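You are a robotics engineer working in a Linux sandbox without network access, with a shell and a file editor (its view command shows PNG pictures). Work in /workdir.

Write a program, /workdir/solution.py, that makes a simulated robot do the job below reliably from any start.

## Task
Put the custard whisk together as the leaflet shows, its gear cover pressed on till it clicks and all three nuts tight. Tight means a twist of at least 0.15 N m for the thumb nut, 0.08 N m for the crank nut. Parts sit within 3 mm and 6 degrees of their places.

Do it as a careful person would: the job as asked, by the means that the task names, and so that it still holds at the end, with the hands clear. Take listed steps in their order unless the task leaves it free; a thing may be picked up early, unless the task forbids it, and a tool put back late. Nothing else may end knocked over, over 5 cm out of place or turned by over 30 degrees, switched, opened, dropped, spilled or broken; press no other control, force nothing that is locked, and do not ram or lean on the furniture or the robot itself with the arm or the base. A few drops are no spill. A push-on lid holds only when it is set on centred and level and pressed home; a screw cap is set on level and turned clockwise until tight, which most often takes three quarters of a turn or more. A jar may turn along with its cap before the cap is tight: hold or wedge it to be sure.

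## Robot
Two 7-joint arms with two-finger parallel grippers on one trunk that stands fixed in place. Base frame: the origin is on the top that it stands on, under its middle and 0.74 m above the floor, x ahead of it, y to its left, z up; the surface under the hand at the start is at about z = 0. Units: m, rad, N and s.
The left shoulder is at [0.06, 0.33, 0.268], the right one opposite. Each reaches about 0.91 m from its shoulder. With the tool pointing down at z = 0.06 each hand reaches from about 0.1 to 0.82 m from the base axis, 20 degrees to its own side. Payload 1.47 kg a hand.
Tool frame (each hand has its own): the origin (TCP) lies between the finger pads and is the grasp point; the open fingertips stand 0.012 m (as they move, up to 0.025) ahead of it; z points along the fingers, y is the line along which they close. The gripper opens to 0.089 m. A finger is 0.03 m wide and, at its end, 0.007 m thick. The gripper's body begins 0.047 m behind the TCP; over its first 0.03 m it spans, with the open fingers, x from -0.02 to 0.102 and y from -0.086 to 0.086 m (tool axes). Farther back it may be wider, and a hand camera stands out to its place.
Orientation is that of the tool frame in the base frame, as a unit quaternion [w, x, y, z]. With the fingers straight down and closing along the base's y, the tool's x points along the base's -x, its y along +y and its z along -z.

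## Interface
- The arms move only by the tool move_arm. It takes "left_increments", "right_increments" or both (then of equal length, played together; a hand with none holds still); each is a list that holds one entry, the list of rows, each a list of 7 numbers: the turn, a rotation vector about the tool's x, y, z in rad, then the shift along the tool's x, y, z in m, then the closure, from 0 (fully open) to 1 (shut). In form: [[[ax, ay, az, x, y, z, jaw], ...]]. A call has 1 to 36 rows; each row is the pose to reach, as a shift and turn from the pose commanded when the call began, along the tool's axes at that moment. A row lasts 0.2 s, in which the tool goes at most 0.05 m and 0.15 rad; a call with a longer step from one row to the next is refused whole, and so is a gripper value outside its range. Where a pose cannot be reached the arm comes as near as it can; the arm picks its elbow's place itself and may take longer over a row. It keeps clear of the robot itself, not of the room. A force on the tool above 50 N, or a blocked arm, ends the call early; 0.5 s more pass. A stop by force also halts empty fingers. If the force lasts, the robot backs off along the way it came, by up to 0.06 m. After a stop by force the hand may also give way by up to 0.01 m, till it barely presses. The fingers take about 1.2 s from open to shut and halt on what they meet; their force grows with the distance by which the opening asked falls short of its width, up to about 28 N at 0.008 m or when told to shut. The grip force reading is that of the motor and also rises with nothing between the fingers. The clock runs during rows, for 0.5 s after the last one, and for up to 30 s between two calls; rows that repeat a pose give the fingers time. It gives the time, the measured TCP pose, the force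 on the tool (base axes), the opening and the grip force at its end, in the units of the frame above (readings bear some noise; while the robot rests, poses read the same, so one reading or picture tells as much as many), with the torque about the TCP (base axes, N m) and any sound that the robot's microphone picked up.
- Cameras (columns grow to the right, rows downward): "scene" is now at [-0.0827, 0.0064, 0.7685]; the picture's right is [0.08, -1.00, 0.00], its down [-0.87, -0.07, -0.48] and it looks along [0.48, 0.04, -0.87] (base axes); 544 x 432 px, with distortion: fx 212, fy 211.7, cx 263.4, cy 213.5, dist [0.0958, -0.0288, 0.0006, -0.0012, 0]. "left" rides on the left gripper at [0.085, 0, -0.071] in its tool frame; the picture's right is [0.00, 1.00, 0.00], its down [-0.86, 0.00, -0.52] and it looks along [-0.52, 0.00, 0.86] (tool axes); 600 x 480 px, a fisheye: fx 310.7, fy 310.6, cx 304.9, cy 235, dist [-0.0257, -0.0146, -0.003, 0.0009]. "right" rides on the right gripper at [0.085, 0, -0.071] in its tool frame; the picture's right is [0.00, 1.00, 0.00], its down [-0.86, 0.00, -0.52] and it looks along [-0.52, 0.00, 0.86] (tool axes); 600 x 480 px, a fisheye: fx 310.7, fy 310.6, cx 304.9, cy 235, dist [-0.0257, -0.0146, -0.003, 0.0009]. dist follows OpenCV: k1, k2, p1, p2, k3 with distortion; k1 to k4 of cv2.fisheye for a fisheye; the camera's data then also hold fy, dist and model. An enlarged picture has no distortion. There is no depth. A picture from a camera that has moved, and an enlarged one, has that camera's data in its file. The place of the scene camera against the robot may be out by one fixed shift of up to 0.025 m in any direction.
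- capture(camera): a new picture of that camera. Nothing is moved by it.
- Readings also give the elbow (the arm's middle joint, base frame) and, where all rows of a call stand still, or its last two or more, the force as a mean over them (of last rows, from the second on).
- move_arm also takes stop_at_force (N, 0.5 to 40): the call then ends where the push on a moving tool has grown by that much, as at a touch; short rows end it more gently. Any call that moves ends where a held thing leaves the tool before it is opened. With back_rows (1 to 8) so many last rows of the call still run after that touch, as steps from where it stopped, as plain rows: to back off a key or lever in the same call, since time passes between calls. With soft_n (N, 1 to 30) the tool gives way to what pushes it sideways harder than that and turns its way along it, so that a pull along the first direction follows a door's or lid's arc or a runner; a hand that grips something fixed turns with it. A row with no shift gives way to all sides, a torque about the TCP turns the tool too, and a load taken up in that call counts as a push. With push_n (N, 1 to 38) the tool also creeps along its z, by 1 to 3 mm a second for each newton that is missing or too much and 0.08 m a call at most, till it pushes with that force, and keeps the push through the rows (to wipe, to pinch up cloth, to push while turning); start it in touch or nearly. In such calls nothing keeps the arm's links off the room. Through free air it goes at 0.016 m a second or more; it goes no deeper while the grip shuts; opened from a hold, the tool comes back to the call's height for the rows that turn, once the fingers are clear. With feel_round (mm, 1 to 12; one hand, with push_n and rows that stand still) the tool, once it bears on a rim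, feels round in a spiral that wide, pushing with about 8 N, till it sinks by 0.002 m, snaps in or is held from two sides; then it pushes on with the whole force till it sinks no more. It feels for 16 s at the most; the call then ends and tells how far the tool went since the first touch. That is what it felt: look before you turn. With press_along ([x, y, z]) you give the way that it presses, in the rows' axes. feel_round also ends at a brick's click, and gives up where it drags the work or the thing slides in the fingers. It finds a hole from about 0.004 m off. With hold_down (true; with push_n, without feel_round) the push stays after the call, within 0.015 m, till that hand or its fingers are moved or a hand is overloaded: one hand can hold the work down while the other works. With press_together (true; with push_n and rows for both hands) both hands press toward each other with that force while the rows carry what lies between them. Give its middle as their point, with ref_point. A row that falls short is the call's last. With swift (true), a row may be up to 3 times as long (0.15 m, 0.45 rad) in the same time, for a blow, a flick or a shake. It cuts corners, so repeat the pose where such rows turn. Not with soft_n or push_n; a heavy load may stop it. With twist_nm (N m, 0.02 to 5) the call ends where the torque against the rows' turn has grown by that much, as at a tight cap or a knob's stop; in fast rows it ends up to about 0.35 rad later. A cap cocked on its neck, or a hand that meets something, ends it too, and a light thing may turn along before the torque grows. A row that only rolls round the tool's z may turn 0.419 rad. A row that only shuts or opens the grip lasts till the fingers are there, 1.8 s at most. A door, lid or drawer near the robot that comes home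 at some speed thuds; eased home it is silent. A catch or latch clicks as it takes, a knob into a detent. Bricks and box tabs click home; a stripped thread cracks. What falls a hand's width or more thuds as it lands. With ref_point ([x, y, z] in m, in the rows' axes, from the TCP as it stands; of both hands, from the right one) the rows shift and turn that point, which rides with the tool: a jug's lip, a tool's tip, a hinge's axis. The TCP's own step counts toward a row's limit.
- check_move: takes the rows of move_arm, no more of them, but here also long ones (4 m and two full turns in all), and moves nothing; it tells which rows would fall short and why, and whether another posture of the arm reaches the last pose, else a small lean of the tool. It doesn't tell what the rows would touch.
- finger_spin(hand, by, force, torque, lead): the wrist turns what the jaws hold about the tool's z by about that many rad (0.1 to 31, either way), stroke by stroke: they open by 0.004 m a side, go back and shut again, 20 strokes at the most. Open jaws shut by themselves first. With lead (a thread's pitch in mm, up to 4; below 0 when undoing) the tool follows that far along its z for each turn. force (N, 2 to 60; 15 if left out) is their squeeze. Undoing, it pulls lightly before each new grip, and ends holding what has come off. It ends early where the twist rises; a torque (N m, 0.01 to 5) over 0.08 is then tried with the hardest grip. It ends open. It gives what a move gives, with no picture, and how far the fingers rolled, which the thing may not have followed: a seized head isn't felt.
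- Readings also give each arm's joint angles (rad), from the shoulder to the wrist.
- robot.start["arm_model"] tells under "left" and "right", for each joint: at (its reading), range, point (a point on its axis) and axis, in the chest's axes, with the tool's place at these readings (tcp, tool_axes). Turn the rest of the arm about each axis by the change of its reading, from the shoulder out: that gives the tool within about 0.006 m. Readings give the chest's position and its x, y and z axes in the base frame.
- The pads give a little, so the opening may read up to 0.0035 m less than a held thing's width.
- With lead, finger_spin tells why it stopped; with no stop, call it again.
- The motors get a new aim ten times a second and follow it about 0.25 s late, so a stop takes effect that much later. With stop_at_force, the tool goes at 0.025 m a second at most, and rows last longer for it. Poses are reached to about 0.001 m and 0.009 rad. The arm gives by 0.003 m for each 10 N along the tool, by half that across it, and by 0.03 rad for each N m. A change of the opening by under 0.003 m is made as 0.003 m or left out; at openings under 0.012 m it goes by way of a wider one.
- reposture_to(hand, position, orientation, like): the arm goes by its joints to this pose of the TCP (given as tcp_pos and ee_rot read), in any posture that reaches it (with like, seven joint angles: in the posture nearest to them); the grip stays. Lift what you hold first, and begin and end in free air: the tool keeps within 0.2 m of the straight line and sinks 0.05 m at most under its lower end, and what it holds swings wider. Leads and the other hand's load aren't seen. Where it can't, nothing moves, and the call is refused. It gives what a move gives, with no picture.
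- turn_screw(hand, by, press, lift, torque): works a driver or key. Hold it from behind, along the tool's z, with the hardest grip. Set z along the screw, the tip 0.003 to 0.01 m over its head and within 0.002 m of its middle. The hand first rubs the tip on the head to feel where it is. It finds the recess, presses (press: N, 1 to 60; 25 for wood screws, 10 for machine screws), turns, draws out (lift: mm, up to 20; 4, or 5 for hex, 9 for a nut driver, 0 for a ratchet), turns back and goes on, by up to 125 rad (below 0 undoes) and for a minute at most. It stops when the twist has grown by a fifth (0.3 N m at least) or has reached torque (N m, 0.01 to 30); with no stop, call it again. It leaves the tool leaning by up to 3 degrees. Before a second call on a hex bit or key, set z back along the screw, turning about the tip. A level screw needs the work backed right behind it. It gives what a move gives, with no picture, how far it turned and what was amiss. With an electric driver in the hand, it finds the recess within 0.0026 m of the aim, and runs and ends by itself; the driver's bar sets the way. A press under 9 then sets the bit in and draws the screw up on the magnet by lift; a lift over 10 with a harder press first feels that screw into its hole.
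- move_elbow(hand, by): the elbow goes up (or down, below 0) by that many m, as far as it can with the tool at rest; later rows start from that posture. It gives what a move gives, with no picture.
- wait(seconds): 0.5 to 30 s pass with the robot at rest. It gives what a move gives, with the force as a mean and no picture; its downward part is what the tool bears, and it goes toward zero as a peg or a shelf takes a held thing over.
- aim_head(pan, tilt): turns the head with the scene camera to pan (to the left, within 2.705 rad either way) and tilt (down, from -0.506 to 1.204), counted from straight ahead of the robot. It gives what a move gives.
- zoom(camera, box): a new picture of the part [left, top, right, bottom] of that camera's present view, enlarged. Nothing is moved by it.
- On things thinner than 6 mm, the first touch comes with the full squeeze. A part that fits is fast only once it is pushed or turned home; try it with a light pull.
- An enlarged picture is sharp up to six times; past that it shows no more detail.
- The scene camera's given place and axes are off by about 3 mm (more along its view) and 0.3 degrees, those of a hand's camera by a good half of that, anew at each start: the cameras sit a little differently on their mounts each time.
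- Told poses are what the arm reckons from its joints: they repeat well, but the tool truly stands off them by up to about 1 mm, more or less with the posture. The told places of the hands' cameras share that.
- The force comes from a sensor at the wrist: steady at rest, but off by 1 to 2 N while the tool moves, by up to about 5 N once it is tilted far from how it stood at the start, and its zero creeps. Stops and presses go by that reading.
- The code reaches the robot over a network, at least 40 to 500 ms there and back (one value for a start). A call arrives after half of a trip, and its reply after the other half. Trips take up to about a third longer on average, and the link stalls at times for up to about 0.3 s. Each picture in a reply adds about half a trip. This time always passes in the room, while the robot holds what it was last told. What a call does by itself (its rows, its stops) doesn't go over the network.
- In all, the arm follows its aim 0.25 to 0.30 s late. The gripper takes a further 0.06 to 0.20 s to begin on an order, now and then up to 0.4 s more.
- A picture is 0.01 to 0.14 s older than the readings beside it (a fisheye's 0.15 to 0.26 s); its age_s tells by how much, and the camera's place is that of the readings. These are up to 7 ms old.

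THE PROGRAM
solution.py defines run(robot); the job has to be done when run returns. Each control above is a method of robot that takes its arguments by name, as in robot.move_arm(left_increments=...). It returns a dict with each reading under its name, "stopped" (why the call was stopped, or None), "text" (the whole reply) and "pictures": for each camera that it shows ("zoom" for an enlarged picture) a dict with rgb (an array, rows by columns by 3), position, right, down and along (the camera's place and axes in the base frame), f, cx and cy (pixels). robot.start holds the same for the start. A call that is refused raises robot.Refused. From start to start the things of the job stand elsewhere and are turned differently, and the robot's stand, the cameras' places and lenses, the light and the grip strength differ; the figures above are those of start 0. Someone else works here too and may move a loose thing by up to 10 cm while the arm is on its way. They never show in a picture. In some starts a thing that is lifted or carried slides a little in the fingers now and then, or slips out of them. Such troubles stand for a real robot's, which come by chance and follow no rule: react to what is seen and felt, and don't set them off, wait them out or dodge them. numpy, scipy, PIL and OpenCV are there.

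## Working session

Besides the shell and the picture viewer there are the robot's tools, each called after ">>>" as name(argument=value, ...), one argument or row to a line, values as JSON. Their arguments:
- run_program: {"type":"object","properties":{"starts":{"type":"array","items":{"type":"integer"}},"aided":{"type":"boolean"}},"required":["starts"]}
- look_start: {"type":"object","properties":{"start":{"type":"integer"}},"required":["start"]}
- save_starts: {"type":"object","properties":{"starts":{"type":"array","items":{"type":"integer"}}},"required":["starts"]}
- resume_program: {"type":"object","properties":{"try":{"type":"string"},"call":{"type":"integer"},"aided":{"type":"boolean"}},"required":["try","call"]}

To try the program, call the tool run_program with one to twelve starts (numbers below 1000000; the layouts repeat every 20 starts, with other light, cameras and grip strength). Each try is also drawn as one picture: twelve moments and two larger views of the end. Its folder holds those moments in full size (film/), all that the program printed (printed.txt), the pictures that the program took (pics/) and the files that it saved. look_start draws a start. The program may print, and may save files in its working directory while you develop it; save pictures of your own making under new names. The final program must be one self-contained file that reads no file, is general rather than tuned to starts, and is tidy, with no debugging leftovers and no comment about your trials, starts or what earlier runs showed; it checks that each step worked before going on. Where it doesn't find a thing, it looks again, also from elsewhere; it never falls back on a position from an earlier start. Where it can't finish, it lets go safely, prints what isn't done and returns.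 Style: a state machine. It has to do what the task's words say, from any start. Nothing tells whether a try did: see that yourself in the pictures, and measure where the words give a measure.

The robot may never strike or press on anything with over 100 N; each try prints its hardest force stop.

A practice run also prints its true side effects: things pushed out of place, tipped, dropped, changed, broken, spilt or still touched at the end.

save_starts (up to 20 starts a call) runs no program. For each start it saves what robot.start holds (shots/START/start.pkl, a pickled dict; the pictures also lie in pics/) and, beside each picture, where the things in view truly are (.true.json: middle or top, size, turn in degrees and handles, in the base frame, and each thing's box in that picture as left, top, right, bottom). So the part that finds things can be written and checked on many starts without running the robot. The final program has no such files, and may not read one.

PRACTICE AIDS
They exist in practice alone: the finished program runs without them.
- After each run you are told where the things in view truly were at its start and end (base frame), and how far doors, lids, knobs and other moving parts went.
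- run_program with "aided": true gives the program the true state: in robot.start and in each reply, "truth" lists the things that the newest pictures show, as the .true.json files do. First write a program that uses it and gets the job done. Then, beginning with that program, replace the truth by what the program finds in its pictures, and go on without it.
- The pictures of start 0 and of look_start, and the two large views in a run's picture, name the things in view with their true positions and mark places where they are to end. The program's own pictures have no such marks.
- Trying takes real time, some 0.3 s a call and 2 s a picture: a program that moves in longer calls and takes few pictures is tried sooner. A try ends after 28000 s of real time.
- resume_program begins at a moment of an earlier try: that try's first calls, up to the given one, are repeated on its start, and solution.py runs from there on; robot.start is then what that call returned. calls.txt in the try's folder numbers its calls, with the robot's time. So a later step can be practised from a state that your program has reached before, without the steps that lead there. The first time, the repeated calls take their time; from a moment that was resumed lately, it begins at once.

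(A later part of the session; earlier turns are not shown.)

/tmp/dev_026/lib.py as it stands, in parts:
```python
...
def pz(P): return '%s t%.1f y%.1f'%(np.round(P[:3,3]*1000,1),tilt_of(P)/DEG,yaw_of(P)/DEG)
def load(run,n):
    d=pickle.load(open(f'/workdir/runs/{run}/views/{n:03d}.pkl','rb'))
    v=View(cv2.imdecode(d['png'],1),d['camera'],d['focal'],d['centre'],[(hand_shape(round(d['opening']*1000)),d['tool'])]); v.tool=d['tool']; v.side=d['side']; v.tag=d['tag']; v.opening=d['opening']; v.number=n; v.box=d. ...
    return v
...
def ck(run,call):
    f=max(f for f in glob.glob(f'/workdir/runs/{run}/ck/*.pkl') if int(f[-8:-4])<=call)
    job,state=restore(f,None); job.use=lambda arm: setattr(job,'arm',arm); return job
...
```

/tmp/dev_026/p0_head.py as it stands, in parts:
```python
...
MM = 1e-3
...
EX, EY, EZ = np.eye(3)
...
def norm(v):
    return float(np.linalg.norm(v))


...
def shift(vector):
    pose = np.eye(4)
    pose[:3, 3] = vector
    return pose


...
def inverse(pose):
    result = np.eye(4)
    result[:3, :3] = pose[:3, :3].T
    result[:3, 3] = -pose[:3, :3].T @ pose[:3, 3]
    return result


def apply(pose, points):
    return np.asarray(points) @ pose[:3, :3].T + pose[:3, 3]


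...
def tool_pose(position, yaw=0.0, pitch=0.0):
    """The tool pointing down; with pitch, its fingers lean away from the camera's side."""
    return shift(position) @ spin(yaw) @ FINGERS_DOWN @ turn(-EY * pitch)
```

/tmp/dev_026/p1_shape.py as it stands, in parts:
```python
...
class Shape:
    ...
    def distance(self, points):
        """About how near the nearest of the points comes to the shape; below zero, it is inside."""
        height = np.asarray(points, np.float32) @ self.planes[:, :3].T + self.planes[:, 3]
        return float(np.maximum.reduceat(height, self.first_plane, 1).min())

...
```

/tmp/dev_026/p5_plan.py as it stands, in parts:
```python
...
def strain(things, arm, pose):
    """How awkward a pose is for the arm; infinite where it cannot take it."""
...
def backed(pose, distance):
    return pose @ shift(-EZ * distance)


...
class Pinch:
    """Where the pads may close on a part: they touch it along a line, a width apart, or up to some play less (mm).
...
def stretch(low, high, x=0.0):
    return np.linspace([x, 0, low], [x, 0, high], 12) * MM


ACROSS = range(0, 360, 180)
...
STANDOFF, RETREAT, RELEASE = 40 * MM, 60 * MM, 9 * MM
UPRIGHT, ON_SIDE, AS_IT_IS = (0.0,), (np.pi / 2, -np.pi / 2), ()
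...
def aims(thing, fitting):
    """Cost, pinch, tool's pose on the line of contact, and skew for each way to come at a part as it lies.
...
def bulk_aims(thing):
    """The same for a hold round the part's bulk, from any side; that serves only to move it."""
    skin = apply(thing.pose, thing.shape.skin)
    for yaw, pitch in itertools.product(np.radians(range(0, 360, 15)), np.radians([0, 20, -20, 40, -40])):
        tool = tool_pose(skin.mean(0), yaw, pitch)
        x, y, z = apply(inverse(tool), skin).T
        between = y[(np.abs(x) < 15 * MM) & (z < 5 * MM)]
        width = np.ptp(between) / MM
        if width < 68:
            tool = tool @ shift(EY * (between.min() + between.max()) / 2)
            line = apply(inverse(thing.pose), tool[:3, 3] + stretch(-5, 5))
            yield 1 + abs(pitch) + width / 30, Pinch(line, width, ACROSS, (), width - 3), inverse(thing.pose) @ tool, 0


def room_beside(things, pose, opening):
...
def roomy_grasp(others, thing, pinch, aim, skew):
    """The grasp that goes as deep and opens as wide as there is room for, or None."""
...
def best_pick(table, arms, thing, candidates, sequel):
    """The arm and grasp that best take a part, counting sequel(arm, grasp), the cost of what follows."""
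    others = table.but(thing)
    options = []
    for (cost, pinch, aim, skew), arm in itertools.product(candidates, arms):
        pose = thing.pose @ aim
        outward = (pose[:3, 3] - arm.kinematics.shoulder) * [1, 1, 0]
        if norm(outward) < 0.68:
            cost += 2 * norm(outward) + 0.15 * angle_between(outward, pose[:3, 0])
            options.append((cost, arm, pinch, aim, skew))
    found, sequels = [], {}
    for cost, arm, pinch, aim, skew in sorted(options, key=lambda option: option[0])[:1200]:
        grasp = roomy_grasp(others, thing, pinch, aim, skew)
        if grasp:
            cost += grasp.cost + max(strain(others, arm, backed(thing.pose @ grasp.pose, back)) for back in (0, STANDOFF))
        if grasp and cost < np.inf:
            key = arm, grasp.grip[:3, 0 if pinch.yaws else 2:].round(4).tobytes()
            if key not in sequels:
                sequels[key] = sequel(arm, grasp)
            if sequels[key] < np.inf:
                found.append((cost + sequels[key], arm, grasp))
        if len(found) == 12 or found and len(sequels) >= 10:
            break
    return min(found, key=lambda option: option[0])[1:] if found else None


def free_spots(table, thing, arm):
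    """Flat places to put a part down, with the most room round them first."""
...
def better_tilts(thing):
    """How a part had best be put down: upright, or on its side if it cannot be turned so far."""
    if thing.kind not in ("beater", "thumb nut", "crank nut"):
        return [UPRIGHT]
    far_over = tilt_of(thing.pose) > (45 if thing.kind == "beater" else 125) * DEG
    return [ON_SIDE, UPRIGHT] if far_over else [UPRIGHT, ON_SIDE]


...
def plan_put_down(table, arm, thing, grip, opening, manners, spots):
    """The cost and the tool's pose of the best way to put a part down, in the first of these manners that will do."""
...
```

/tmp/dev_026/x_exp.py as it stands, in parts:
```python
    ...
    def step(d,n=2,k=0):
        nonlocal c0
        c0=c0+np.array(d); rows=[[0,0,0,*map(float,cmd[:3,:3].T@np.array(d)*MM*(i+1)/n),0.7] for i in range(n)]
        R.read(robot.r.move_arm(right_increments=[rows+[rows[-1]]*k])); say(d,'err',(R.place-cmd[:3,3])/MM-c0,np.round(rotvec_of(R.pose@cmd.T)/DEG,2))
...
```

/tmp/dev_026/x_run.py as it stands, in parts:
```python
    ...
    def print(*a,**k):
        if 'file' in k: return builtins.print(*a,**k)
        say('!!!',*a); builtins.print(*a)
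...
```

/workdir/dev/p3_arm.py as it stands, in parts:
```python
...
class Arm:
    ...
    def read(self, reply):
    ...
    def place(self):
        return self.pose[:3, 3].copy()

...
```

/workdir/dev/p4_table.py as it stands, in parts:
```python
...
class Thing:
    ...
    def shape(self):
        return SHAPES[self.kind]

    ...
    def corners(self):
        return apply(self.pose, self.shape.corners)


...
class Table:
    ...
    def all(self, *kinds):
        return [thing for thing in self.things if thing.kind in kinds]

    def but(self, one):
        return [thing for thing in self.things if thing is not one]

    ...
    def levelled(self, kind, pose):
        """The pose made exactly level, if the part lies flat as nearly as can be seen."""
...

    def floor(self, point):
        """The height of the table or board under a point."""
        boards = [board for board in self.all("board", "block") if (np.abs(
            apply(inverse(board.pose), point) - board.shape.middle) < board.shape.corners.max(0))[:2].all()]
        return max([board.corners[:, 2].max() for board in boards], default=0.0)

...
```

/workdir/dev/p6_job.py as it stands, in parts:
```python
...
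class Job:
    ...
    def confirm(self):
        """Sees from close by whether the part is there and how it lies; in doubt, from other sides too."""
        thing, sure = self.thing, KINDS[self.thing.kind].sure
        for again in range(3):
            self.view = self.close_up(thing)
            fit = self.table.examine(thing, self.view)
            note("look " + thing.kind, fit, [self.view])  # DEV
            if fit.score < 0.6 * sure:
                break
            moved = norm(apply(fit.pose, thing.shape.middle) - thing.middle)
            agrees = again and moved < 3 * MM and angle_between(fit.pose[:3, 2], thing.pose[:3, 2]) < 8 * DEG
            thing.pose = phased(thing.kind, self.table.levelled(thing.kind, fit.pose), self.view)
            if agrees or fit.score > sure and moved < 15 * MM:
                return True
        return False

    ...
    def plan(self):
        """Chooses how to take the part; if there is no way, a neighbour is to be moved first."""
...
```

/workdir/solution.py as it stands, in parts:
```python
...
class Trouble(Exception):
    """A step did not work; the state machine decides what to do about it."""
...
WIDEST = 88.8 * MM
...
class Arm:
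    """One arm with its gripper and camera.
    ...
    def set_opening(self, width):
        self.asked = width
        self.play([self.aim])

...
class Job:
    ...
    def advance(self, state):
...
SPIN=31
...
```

```bash
cd /workdir && cat dev/lib.py dev/shim.py dev/x_run.py tools/tfuzz.py | cut -c1-200; ls runs/027_start84/ck | tail -30 | tr '\n' ' '
```

```text
import pickle,sys,inspect,time,json,glob,os
for _f in sorted(glob.glob('/workdir/dev/p[0-9]*.py')): exec(compile(open(_f).read(),_f,'exec'))
def pz(P): return '%s t%.1f y%.1f'%(np.round(P[:3,3]*1000,1),tilt_of(P)/DEG,yaw_of(P)/DEG)
def load(run,n):
    d=pickle.load(open(f'/workdir/runs/{run}/views/{n:03d}.pkl','rb'))
    v=View(cv2.imdecode(d['png'],1),d['camera'],d['focal'],d['centre'],[(hand_shape(round(d['opening']*1000)),d['tool'])]); v.tool=d['tool']; v.side=d['side']; v.tag=d['tag']; v.opening=d['opening']; 
    return v
def truth(s):
    T={}
    for c in ('scene','left','right'):
        for t in json.load(open(f'/workdir/shots/{s%20}/pics/000_{c}.true.json'))['things']: T[(t['name'],tuple(t['centre']))]=t
    return [t for t in T.values() if t['centre'][2]<0.5]
np.set_printoptions(precision=2,suppress=True,linewidth=170)
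def mkview(p,fix=np.eye(4)):
    C=np.eye(4); C[:3,:3]=Rotation.from_matrix(np.c_[p['right'],p['down'],p['along']]).as_matrix(); C[:3,3]=p['position']
    return View(p['rgb'],C@fix,p['f'],[p['cx'],p['cy']])
def draw(shape,pose,view,slip=(0,0),sc=1.0,crop=True,col=(0,255,0),im=None):
    idx,w,_=visible_edges(shape,pose,view,900); px,d=view.project(apply(pose,shape.points[idx]))
    if im is None: im=(255*(view.rgb[:,:,::-1]/255.)**0.7).astype(np.uint8).copy()
    if len(idx)==0: return im
    px=px+np.array(slip)*view.focal/d.mean()
    if crop:
        c=(px.min(0)+px.max(0))/2; r=(px.max(0)-px.min(0)).max()*0.56; N=int(400*sc); k=N/2/r
        im=cv2.warpAffine(im,np.array([[k,0,N/2-k*c[0]],[0,k,N/2-k*c[1]]]),(N,N),flags=cv2.INTER_CUBIC); px=(px-c)*k+N/2
    for p in px: cv2.circle(im,(int(p[0]*16),int(p[1]*16)),8,col,-1,cv2.LINE_AA,4)
    return im
def grid(ims,cols):
    H=max(i.shape[0] for i in ims); W=max(i.shape[1] for i in ims)
    M=np.zeros(((len(ims)+cols-1)//cols*H,cols*W,3),np.uint8)
    for k,i in enumerate(ims): M[k//cols*H:k//cols*H+i.shape[0],k%cols*W:k%cols*W+i.shape[1]]=i
    return M
def fitdims(fn,pose,views,free=None,init={},reach=(1.5,1,0.7,0.5,0.3,0.25),play=0.4,sig=1.5,fixpose=None,spacing=0.8):
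    D={k:float(v.default) for k,v in inspect.signature(fn).parameters.items()}; D.update(init); D0=dict(D)
    free=list(D) if free is None else free
    slips=np.zeros((len(views),2)); n=6+2*len(views)+len(free)
    for rc in reach:
      for rep in range(2):
        S=Shape(*fn(**D),spacing=spacing); dP=[]
        for k in free:
            S2=Shape(*fn(**{**D,k:D[k]+0.01}),spacing=50); de=(S2.ends-S.ends)[S.edge]/0.01
            dP.append(de[:,0]*(1-S.share)+de[:,1]*S.share)
        pivot=apply(pose,S.middle); Js=[];os_=[];ws=[]
        for k,v in enumerate(views):
            idx,w,_=visible_edges(S,pose,v,1200); P=apply(pose,S.points[idx]); px,nr,d=edge_normals(v,P,S.tangents[idx]@pose[:3,:3].T); sc=v.focal/d
            win=max(rc*MM*sc.mean(),2.2); o,c=match_edges(v,px+slips[k]*sc.mean(),nr,win)
            push=np.c_[nr,-(nr*(px-v.centre)/v.focal).sum(1)]@v.camera[:3,:3].T
            J=np.zeros((len(idx),n)); J[:,:6]=np.c_[push,np.cross(P-pivot,push)]; J[:,6+2*k:8+2*k]=nr
            for j,dp in enumerate(dP): J[:,6+2*len(views)+j]=((dp[idx]@pose[:3,:3].T)*push).sum(1)
            Js.append(J); os_.append(o/sc); ws.append(np.c_[w*c,np.full(len(w),0.35*win/sc.mean())])
        J=np.vstack(Js); o=np.concatenate(os_); w=np.vstack(ws)
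        pr=np.r_[[1/0.01**2]*3,[1/0.2**2]*3,[1/(play*MM)**2]*(2*len(views)),[1/sig**2]*len(free)]
        state=np.r_[np.zeros(6),slips.ravel(),[D[k]-D0[k] for k in free]]; st=np.zeros(n)
        for _ in range(4):
            W=200*w[:,0]/(w[:,1]**2+(o-J@st)**2); st=np.linalg.solve(np.diag(pr)+J.T@(J*W[:,None]),J.T@(o*W)-pr*state)
        pose=shift(pivot+st[:3])@turn(st[3:6])@shift(-pivot)@pose; slips+=st[6:6+2*len(views)].reshape(-1,2)
        for j,k in enumerate(free): D[k]+=st[6+2*len(views)+j]
    return D,pose,slips,Shape(*fn(**D),spacing=spacing)
def survey_views(run):
    V=[load(run,n) for n in range(len(glob.glob(f'/workdir/runs/{run}/views/*.pkl')))]
    S=[v for v in V if v.tag=='survey' and v.box[1]<100][:12]
    out=[stitched(*S[i:i+2]) for i in range(0,len(S),2)]
    for o,s in zip(out,S[::2]): o.side=s.side; o.tool=s.tool
    for side in ('left','right'):
        w=table_colour([o for o in out if o.side==side])
        for o in out:
            if o.side==side: o.white=w
    return out
def bgr(v): return (255*(v.rgb[:,:,::-1]/255.)**0.8).astype(np.uint8).copy()
def say(*a): print(*a)
TAG=['']; NCALL=[0]; NPIC=[0]
_s=open('/workdir/dev/x_run.py').read(); exec(_s[_s.index('CLS=lambda'):_s.index('def run(robot)')])
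def ck(run,call):
    f=max(f for f in glob.glob(f'/workdir/runs/{run}/ck/*.pkl') if int(f[-8:-4])<=call)
    job,state=restore(f,None); job.use=lambda arm: setattr(job,'arm',arm); return job
def topdown(tb,extra=(),sc=0.8):
    im=np.full((int(800*sc),int(1400*sc),3),255,np.uint8)
    to=lambda P:np.c_[(0.72-P[:,1])*1000*sc,(0.74-P[:,0])*1000*sc].astype(np.int32)
    for t in tb.things:
        if t.kind=='wall': continue
        for l in t.shape.lumps: cv2.polylines(im,[cv2.convexHull(to(apply(t.pose,l)))],True,(120,120,120) if t.kind in('board','leaflet','arm base','mast') else (0,0,0),1)
        cv2.putText(im,t.kind,tuple(to(t.middle[None])[0]),0,0.35,(0,0,200),1)
    for pose,op in extra:
        for l in hand_shape(round(op*1000)).lumps: cv2.polylines(im,[cv2.convexHull(to(apply(pose,l)))],True,(200,0,0),1)
    return im
class FR:
    def __init__(s,st): s.start=st
def surveyed(run):
    f=f'/tmp/surv_{run}.pkl'; s=int(run.split('start')[1]); job=Job(FR(pickle.load(open(f'/workdir/shots/{s%20}/start.pkl','rb'))))
    if os.path.exists(f): job.table.things=[Thing(*t) for t in pickle.load(open(f,'rb'))]
    else:
        V=survey_views(run); job.table.find_fixtures(V)
        for k in KINDS: job.table.find(k,V)
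        pickle.dump([(t.kind,t.pose,t.score) for t in job.table.things],open(f,'wb'))
    job.use=lambda arm: setattr(job,'arm',arm); return job
# ===== dev shim (never in the final program) =====
import time, pickle, os
np.set_printoptions(precision=2, suppress=True, linewidth=190)
T0=time.time(); NPIC=[0]; TAG=['']; NCALL=[0]
def say(*a):
    with open('log.txt','a') as f: print('[%4.0f]'%(time.time()-T0),*a,file=f)
def pz(P): return '%s t%.1f y%.1f'%(np.round(P[:3,3]*1000,1),tilt_of(P)/DEG,yaw_of(P)/DEG)
class Spy:
    def __init__(s,robot): s.r=robot; s.start=robot.start; s.Refused=robot.Refused; s.last=robot.start
    def __getattr__(s,name):
        f=getattr(s.r,name)
        def call(**kw):
            t=time.time(); r=f(**kw); NCALL[0]+=1; s.last=r
            side=kw.get('hand') or ('left' if 'left_increments' in kw else 'right' if 'right_increments' in kw else None)
            extra=[l[:260] for l in r['text'].split('\n') if l and not l.startswith(('left_','right_','chest','time_s','head','truth')) and 'allow a turn' not in l]
            o={k:v for k,v in kw.items() if 'increments' not in k and k!='hand'}
            if name=='zoom': say('#%d'%NCALL[0],'zoom',NPIC[0],kw['camera'],kw['box'],'dt%.1f'%(time.time()-t))
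            elif name=='check_move':
                if 'in reach' not in r['text']: say('#%d'%NCALL[0],'check',r['text'][:300])
            elif side:
                n=len(kw[side+'_increments'][0]) if side+'_increments' in kw else name
                say('#%d'%NCALL[0],side[0].upper(),n,o or '','dt%.1f'%(time.time()-t),np.round(np.array(r[side+'_tcp_pos'])*1000,1),'F',np.round(r[side+'_ft_force'],1),'M',np.round(r[side+'_moment'],2
            else: say('#%d'%NCALL[0],name,o,extra)
            return r
        return call
_picture=Arm.picture
def picture(self,box):
    v=_picture(self,box); v.number=NPIC[0]
    os.makedirs('views',exist_ok=True)
    pickle.dump(dict(png=cv2.imencode('.png',v.rgb,[cv2.IMWRITE_PNG_COMPRESSION,1])[1],camera=v.camera,focal=v.focal,centre=v.centre,tool=self.pose,opening=self.opening,side=self.side,tag=TAG[0],box=b
    return v
Arm.picture=picture
RESUME=None; EXP=None; SPIN=31
STOP=lambda job,state: job.step.setbacks>3
#OPTIONS
def note(name,fit,views=None,shape=None):
    say('  ',name,np.round(fit.scores,2),pz(fit.pose))
    if views:
        shape=shape or SHAPES[name.split(' ',1)[1]]
        for v in views:
            im=(255*(v.rgb[:,:,::-1]/255.)**0.7).astype(np.uint8).copy(); idx,w,_=visible_edges(shape,fit.pose,v,1200)
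            for p in v.project(apply(fit.pose,shape.points[idx]))[0]: cv2.circle(im,(int(p[0]*16),int(p[1]*16)),10,(0,255,0),-1,cv2.LINE_AA,4)
            cv2.putText(im,'%d %s %.2f'%(NPIC[0]-1,name,fit.score),(3,16),0,0.6,(0,255,255),2); os.makedirs('fits',exist_ok=True)
            cv2.imwrite('fits/%03d_%s.jpg'%(NPIC[0]-1,name.replace(' ','_')),im)
def checkpoint(job,state):
    r=job.robot; job.robot=None
    for a in job.arms: a.robot=None
    keep=(job.view.maps,job.view.blockers) if job.view else None
    if keep: job.view.maps,job.view.blockers={},[]
    os.makedirs('ck',exist_ok=True)
    d=dict(job.__dict__); pickle.dump((cloud(d),state,NCALL[0],NPIC[0]),open('ck/%04d.pkl'%NCALL[0],'wb'))
    job.robot=r
    if keep: job.view.maps,job.view.blockers=keep
    for a in job.arms: a.robot=r
CLS=lambda:{c.__name__:c for c in (Arm,Kinematics,Table,Thing,Step,Grasp,View,Pinch)}
def cloud(o,memo=None):
    memo={} if memo is None else memo
    if id(o) in memo: return memo[id(o)]
    if type(o).__name__ in CLS():
        d=memo[id(o)]={'__c':type(o).__name__}; d.update({k:cloud(v,memo) for k,v in o.__dict__.items()}); return d
    if isinstance(o,dict): return {k:cloud(v,memo) for k,v in o.items()}
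    if isinstance(o,list): return [cloud(v,memo) for v in o]
    return o
def solid(o,memo):
    if id(o) in memo: return memo[id(o)]
    if isinstance(o,dict) and '__c' in o:
        x=memo[id(o)]=object.__new__(CLS()[o['__c']]); x.__dict__.update({k:solid(v,memo) for k,v in o.items() if k!='__c'}); return x
    if isinstance(o,dict): return {k:solid(v,memo) for k,v in o.items()}
    if isinstance(o,list): return [solid(v,memo) for v in o]
    return o
def restore(path,robot):
    d,state,NCALL[0],NPIC[0]=pickle.load(open(path,'rb')); job=object.__new__(Job); job.__dict__.update(solid(d,{})); job.robot=robot
    for a in job.arms: a.robot=robot; a.hopeless=False
    if job.grasp and not hasattr(job.grasp.pinch,'play') or job.grasp and 'low' in job.grasp.pinch.__dict__:
        p=job.grasp.pinch; job.grasp.pinch=Pinch(stretch(p.low,p.high,p.x),p.width,p.yaws,p.fits)
    fresh=leaflet_steps()
    for s,f in zip(job.steps,fresh): s.__dict__.update({k:v for k,v in f.__dict__.items() if k not in ('done','setbacks')})
    for s in job.steps:
        if hasattr(s,'part'): s.done=s.part is not None; del s.part; job.jar_known=True; job.rise=job.step.catch*MM
    return job,state
def run(robot):
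    import traceback,builtins
    global SPIN_BY,print
    SPIN_BY=SPIN
    cv2.setNumThreads(1)
    robot=Spy(robot)
    def print(*a,**k):
        if 'file' in k: return builtins.print(*a,**k)
        say('!!!',*a); builtins.print(*a)
    job,state=restore(RESUME,robot) if RESUME else (Job(robot),'survey')
    try:
        if EXP: EXP(job); state=None
        while state:
            TAG[0]=state; say('==',state,job.step.kind if job.step else '','call',NCALL[0]); checkpoint(job,state)
            if STOP(job,state): print('dev stop'); break
            state=job.advance(state)
    except Exception:
        say(traceback.format_exc()[-1200:]); print('crashed in',state)
# tfuzz.py seed n: planner only; the step's part is put somewhere hard, upright (beater: lying)
exec(open('/workdir/dev/lib.py').read())
cv2.setNumThreads(1)
say=lambda *a:0
rng=np.random.default_rng(int(sys.argv[1])); n=int(sys.argv[2]); ok=0
runs=[r for r in glob.glob('/workdir/runs/02[5-9]_start*') if os.path.exists(r+'/log.txt') and 'together' in open(r+'/log.txt').read()]
import re
for k in range(n):
    run=runs[rng.integers(len(runs))]
    calls=re.findall(r'== plan (.*) call (\d+)',open(run+'/log.txt').read()); kind,call=calls[rng.integers(len(calls))]
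    job=ck(run.split('/')[-1],int(call)); tb=job.table; th=job.thing
    if th.kind!=job.step.kind: continue
    for a in job.arms: a.refused=[]
    th.looks=[]; tilt=98 if kind=='beater' else 0
    if kind=='beater' and not 80<tilt_of(th.pose)/DEG<105: continue
    if kind!='beater' and tilt_of(th.pose)>10*DEG: continue
    R0=placed(th.pose,[0,0,0]); m0=th.middle.copy()
    for _ in range(200):
        if rng.random()<0.5: a=rng.uniform(0,6.28); xy=tb.jar.pose[:2,3]+rng.uniform(0.09,0.16)*np.array([np.cos(a),np.sin(a)])
        else: a=rng.uniform(0,6.28); xy=m0[:2]+rng.uniform(0.03,0.1)*np.array([np.cos(a),np.sin(a)])
        R=spin(rng.uniform(0,6.28))@R0
        p=np.r_[xy,0]; fls={tb.floor(p+q) for q in circle(0.7*th.shape.radius,0,8)}
        if len(fls)>1 or xy[0]<0.1: continue
        th.pose=shift(p+EZ*(fls.pop()-apply(R,th.shape.corners-th.shape.middle)[:,2].min()))@R@shift(-th.shape.middle)
        if all(o.shape.distance(apply(inverse(o.pose),apply(th.pose,th.shape.skin)))>12*MM for o in tb.but(th) if o.kind!='board') and xy[0]<tb.all('leaflet')[0].pose[0,3]-0.02: break
    else: continue
    out='%s %s %s at %s jar %s:'%(run[-11:],call,kind,np.round(th.middle[:2]*1000),np.round(tb.jar.pose[:2,3]*1000)); t=time.time()
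    for rnd in range(4):
        d=0.085+0.5*th.shape.radius
        if not any(c<np.inf for f in (0,0.035,0.08) for c,a,T in job.viewpoints(th,d+f)): out+=' NOVIEW'; break
        try: job.plan()
        except Trouble as e:
            out+=' FAIL'; cv2.imwrite('/workdir/v/fuzz_%s_%d.png'%(sys.argv[1],k),topdown(tb)); pickle.dump((run,call,th.pose),open('/tmp/fuzz_%s_%d.pkl'%(sys.argv[1],k),'wb')); break
        if job.fitting: out+=' fit(%s)'%job.arm.side[0]; ok+=1; break
        g=job.grasp; c,place=plan_put_down(tb,job.arm,th,g.grip,g.width+RELEASE,list(itertools.product([*better_tilts(th),AS_IT_IS],(False,True))),free_spots(tb,th,job.arm)); th.pose=place@g.grip; tl=
        out+=' %s%s w%.0f p%.0f->t%.0f'%(job.arm.side[0],' bulk'*int(g.pinch.play!=4.5),g.width/MM,np.arctan2(-g.grip[0,2],-g.grip[2,2])/DEG,tl)
        if tl<60 and g.pinch.play==4.5: th.pose=placed(spin(yaw_of(th.pose)),[*th.middle[:2],tb.floor(th.middle)])
    print(k,out,'%.0fs'%(time.time()-t),flush=True)
print('ok',ok)
0220.pkl 0224.pkl 0227.pkl 0229.pkl 0232.pkl 0258.pkl 0263.pkl 0287.pkl 0291.pkl 0293.pkl 0296.pkl 0298.pkl 0301.pkl 0303.pkl 0306.pkl 0308.pkl 0311.pkl 0313.pkl 0316.pkl 0318.pkl 0321.pkl 0323.pkl 0326.pkl 0328.pkl 0331.pkl 0333.pkl 0336.pkl 0338.pkl 0341.pkl 0344.pkl 
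```

```bash
cd /workdir && cp -r dev /tmp/dev_027 && cat > /tmp/t1.py <<'E'
exec(open('/workdir/dev/lib.py').read())
job=ck('027_start84',296); tb=job.table; th=job.thing
print(pz(th.pose), th.middle, [ (t.kind,pz(t.pose)) for t in tb.all('wall','leaflet')])
print('wall dist',tb.all('wall')[0].shape.distance(apply(inverse(tb.all('wall')[0].pose),th.corners)))
arm=job.arms[0]; others=tb.but(th)
n=0;ok=[]
for c,pinch,aim,skew in [*aims(th,False),*bulk_aims(th)]:
    g=roomy_grasp(others,th,pinch,aim,skew); n+=1
    if g:
        P=th.pose@g.pose; s=max(strain(others,arm,backed(P,b)) for b in (0,STANDOFF)); ok.append((c,g.cost,s,pinch.play,P))
print(n,len(ok))
for o in sorted(ok,key=lambda o:o[0]+o[1]+min(o[2],99))[:20]: print(np.round(o[:4],2),pz(o[4]),o[4][:3,2])
E
OMP_NUM_THREADS=1 python3 /tmp/t1.py
```

```text
[732.2 483.8  13.5] t89.9 y-76.6 [0.73 0.48 0.01] [('leaflet', '[530.4 127.7  -1.7] t0.6 y-0.3'), ('wall', '[730.4   0.    0. ] t0.0 y0.0')]
wall dist -0.017313124611973763
186 0
```

```bash
cd /workdir && for r in runs/02[0-7]_start*; do f=$r/printed.txt; [ -f $f ] || continue; n=$(grep -c -E 'left the tool|slipped out' $f); if [ $n -gt 0 ]; then echo "$(basename $r): $(grep -E 'left the tool|slipped out' $f | sed -E 's/: the (left|right) arm did not get where it was sent \(stopped in (row [0-9]+).*/ \2/' | tr '\n' ';') => $(tail -1 $f | cut -c1-50)"; fi; done; ls -d runs/02[0-7]_start* | wc -l
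```

```text
020_start43: small gear row 7; => The whisk is together.
020_start51: crank nut row 7; => The whisk is together.
020_start52: beater row 7;thumb nut row 18;thumb nut row 9;small gear row 11; => The whisk is together.
020_start54: bridge: it slipped out of the fingers; => dev stop
021_start44: thumb nut row 14;large gear row 1; => The whisk is together.
021_start59: beater row 14; => Not done: beater, bridge, thumb nut, thumb nut, sm
021_start67: large gear row 6; => Not done: large gear, cover, crank, crank nut
025_start68: crank row 1; => The whisk is together.
026_start69: bridge row 1; => The whisk is together.
027_start71: large gear row 7; => The whisk is together.
027_start78: bridge row 5; => The whisk is together.
027_start84: bridge row 14;thumb nut row 13; => Not done: thumb nut, small gear, small gear, large
43
```

```bash
cd /workdir && python3 - <<'E'
import re
def sub(f,a,b,n=1):
    s=open(f).read(); assert s.count(a)==n,(f,a,s.count(a)); open(f,'w').write(s.replace(a,b))
sub('dev/p4_table.py','''    def floor(self, point):''','''    def allow_for(self, thing):
        """The wall is taken to stand close behind the leaflet; a part that has rolled farther shows that it does not."""
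        wall = self.all("wall")[0]
        wall.pose[0, 3] = max(wall.pose[0, 3], thing.corners[:, 0].max() + MM)

    def floor(self, point):''')
sub('dev/p6_job.py','''self.table.levelled(thing.kind, fit.pose), self.view)
''','''self.table.levelled(thing.kind, fit.pose), self.view)
            self.table.allow_for(thing)
''')
sub('dev/p5_plan.py','''    for yaw, pitch in itertools.product(np.radians(range(0, 360, 15)), np.radians([0, 20, -20, 40, -40])):
        tool = tool_pose(skin.mean(0), yaw, pitch)
        x, y, z = apply(inverse(tool), skin).T
        between = y[(np.abs(x) < 15 * MM) & (z < 5 * MM)]
        width = np.ptp(between) / MM
        if width < 68:
            tool = tool @ shift(EY * (between.min() + between.max()) / 2)
            line = apply(inverse(thing.pose), tool[:3, 3] + stretch(-5, 5))
            yield 1 + abs(pitch) + width / 30, Pinch(line, width, ACROSS, (), width - 3), inverse(thing.pose) @ tool, 0
''','''    for yaw, pitch in itertools.product(np.radians(range(0, 360, 15)), np.radians([0, 20, -20, 40, -40])):
        tool = tool_pose(skin.mean(0), yaw, pitch)
        x, y, z = apply(inverse(tool), skin).T
        between = y[(np.abs(x) < 15 * MM) & (z < 5 * MM)]
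        width = np.ptp(between) / MM
        if width < 68:
            aim = inverse(thing.pose) @ tool @ shift(EY * (between.min() + between.max()) / 2)
            pinch = Pinch(aim[:3, 3] + stretch(-5, 5) @ thing.pose[:3, :3], width, ACROSS, (), width - 3)
            for aside in (0, 8, -8):
                yield 1 + abs(pitch) + width / 30 + abs(aside) / 8, pinch, aim @ shift(EX * aside * MM), 0
''')
sub('dev/p5_plan.py','if norm(outward) < 0.68:','if norm(outward) < 0.78:')
E
cat >> /tmp/t1.py <<'E'
say=print
t=time.time(); job.plan(); print(time.time()-t)
g=job.grasp; c,place=plan_put_down(tb,job.arm,th,g.grip,g.width+RELEASE,list(itertools.product([*better_tilts(th),AS_IT_IS],(False,True))),free_spots(tb,th,job.arm)); print(c,pz(place),pz(place@g.grip))
E
sed -i 's/^arm=job.arms\[0\]/tb.allow_for(th); arm=job.arms[0]/' /tmp/t1.py; OMP_NUM_THREADS=1 python3 /tmp/t1.py
```

```text
[732.2 483.8  13.5] t89.9 y-76.6 [0.73 0.48 0.01] [('leaflet', '[530.4 127.7  -1.7] t0.6 y-0.3'), ('wall', '[730.4   0.    0. ] t0.0 y0.0')]
wall dist -0.017313124611973763
426 2
[ 3.05  1.02  0.74 18.11] [719.7 474.9  30.3] t160.0 y-0.0 [ 0.34 -0.   -0.94]
[ 2.4   1.97  0.93 18.11] [720.1 474.9  30.5] t140.0 y-0.0 [ 0.64 -0.   -0.77]
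plan left fitting False cost 1.02 open 39 bulk pitch 110 [719.7 474.9  30.3] t160.0 y-0.0
5.352673292160034
21.422603016521236 [587.2 480.7  29.2] t160.0 y-120.0 [588.7 465.4  12.3] t89.9 y163.4
```

```bash
cd /workdir && python3 - <<'E'
def sub(f,a,b,n=1):
    s=open(f).read(); assert s.count(a)==n,(f,a,s.count(a)); open(f,'w').write(s.replace(a,b))
sub('dev/x_run.py','RESUME=None; EXP=None; SPIN=31','RESUME=None; EXP=None; SPIN=31; DROP={}')
sub('dev/x_run.py','''    try:
        if EXP''','''    rng=np.random.default_rng(int(abs(robot.start['left_tcp_pos'][0])*1e4+robot.start['pictures']['left']['rgb'].sum())); decided=set(); _follow=Arm.follow
    def follow(self,poses,**options):
        if DROP and self.load and TAG[0] in ('carry','put_down') and len(poses)>7 and id(job.step) not in decided:
            decided.add(id(job.step))
            if rng.random()<DROP.get(self.load.kind,0):
                k=int(rng.integers(1,len(poses)-4))
                if k>14: _follow(self,poses[:k-8]); poses=poses[k-8:]; k=8
                rows=self.rows(poses[:k+3])
                for r in rows[self.side+'_increments'][0][k:]: r[6]=float(max(0,1-(self.opening+0.014)/WIDEST))
                self.read(self.robot.move_arm(**rows)); self.set_opening(0.0); raise Trouble('practice drop at %s'%np.round(self.place,2))
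        return _follow(self,poses,**options)
    Arm.follow=follow
    try:
        if EXP''')
sub('dev/x_run.py','''            state=job.advance(state)''','''            if DROP and state=='give_up' and job.step.kind not in ('beater','bridge'):
                job.advance(state); print('SKIPPED',job.step.kind); job.step.done=True; state='choose'; continue
            state=job.advance(state)''')
E
grep -n MOST_SETBACKS dev/*.py; tools/dev.sh $'SPIN=1\nSTOP=lambda job,state: False\nMOST_SETBACKS=8\nDROP={"beater":0.5,"bridge":0.7,"thumb nut":0.7,"small gear":0.5,"large gear":0.8,"cover":1,"crank":1,"crank nut":0.8}'; cat tools/build.sh; grep -n -A3 'SPIN=1$' solution.py
```

```text
dev/p6_job.py:48:MOST_SETBACKS = 12
dev/p6_job.py:89:        return following if self.step.done or self.step.setbacks <= MOST_SETBACKS else "give_up"
2421 solution.py
#!/bin/bash
# build.sh [extra dev files]  -> solution.py
cd /workdir/dev; cat p[0-9]*.py "$@" > ../solution.py; python3 -m py_compile ../solution.py && wc -l ../solution.py
2341:SPIN=1
2342-STOP=lambda job,state: False
2343-MOST_SETBACKS=8
2344-DROP={"beater":0.5,"bridge":0.7,"thumb nut":0.7,"small gear":0.5,"large gear":0.8,"cover":1,"crank":1,"crank nut":0.8}
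```

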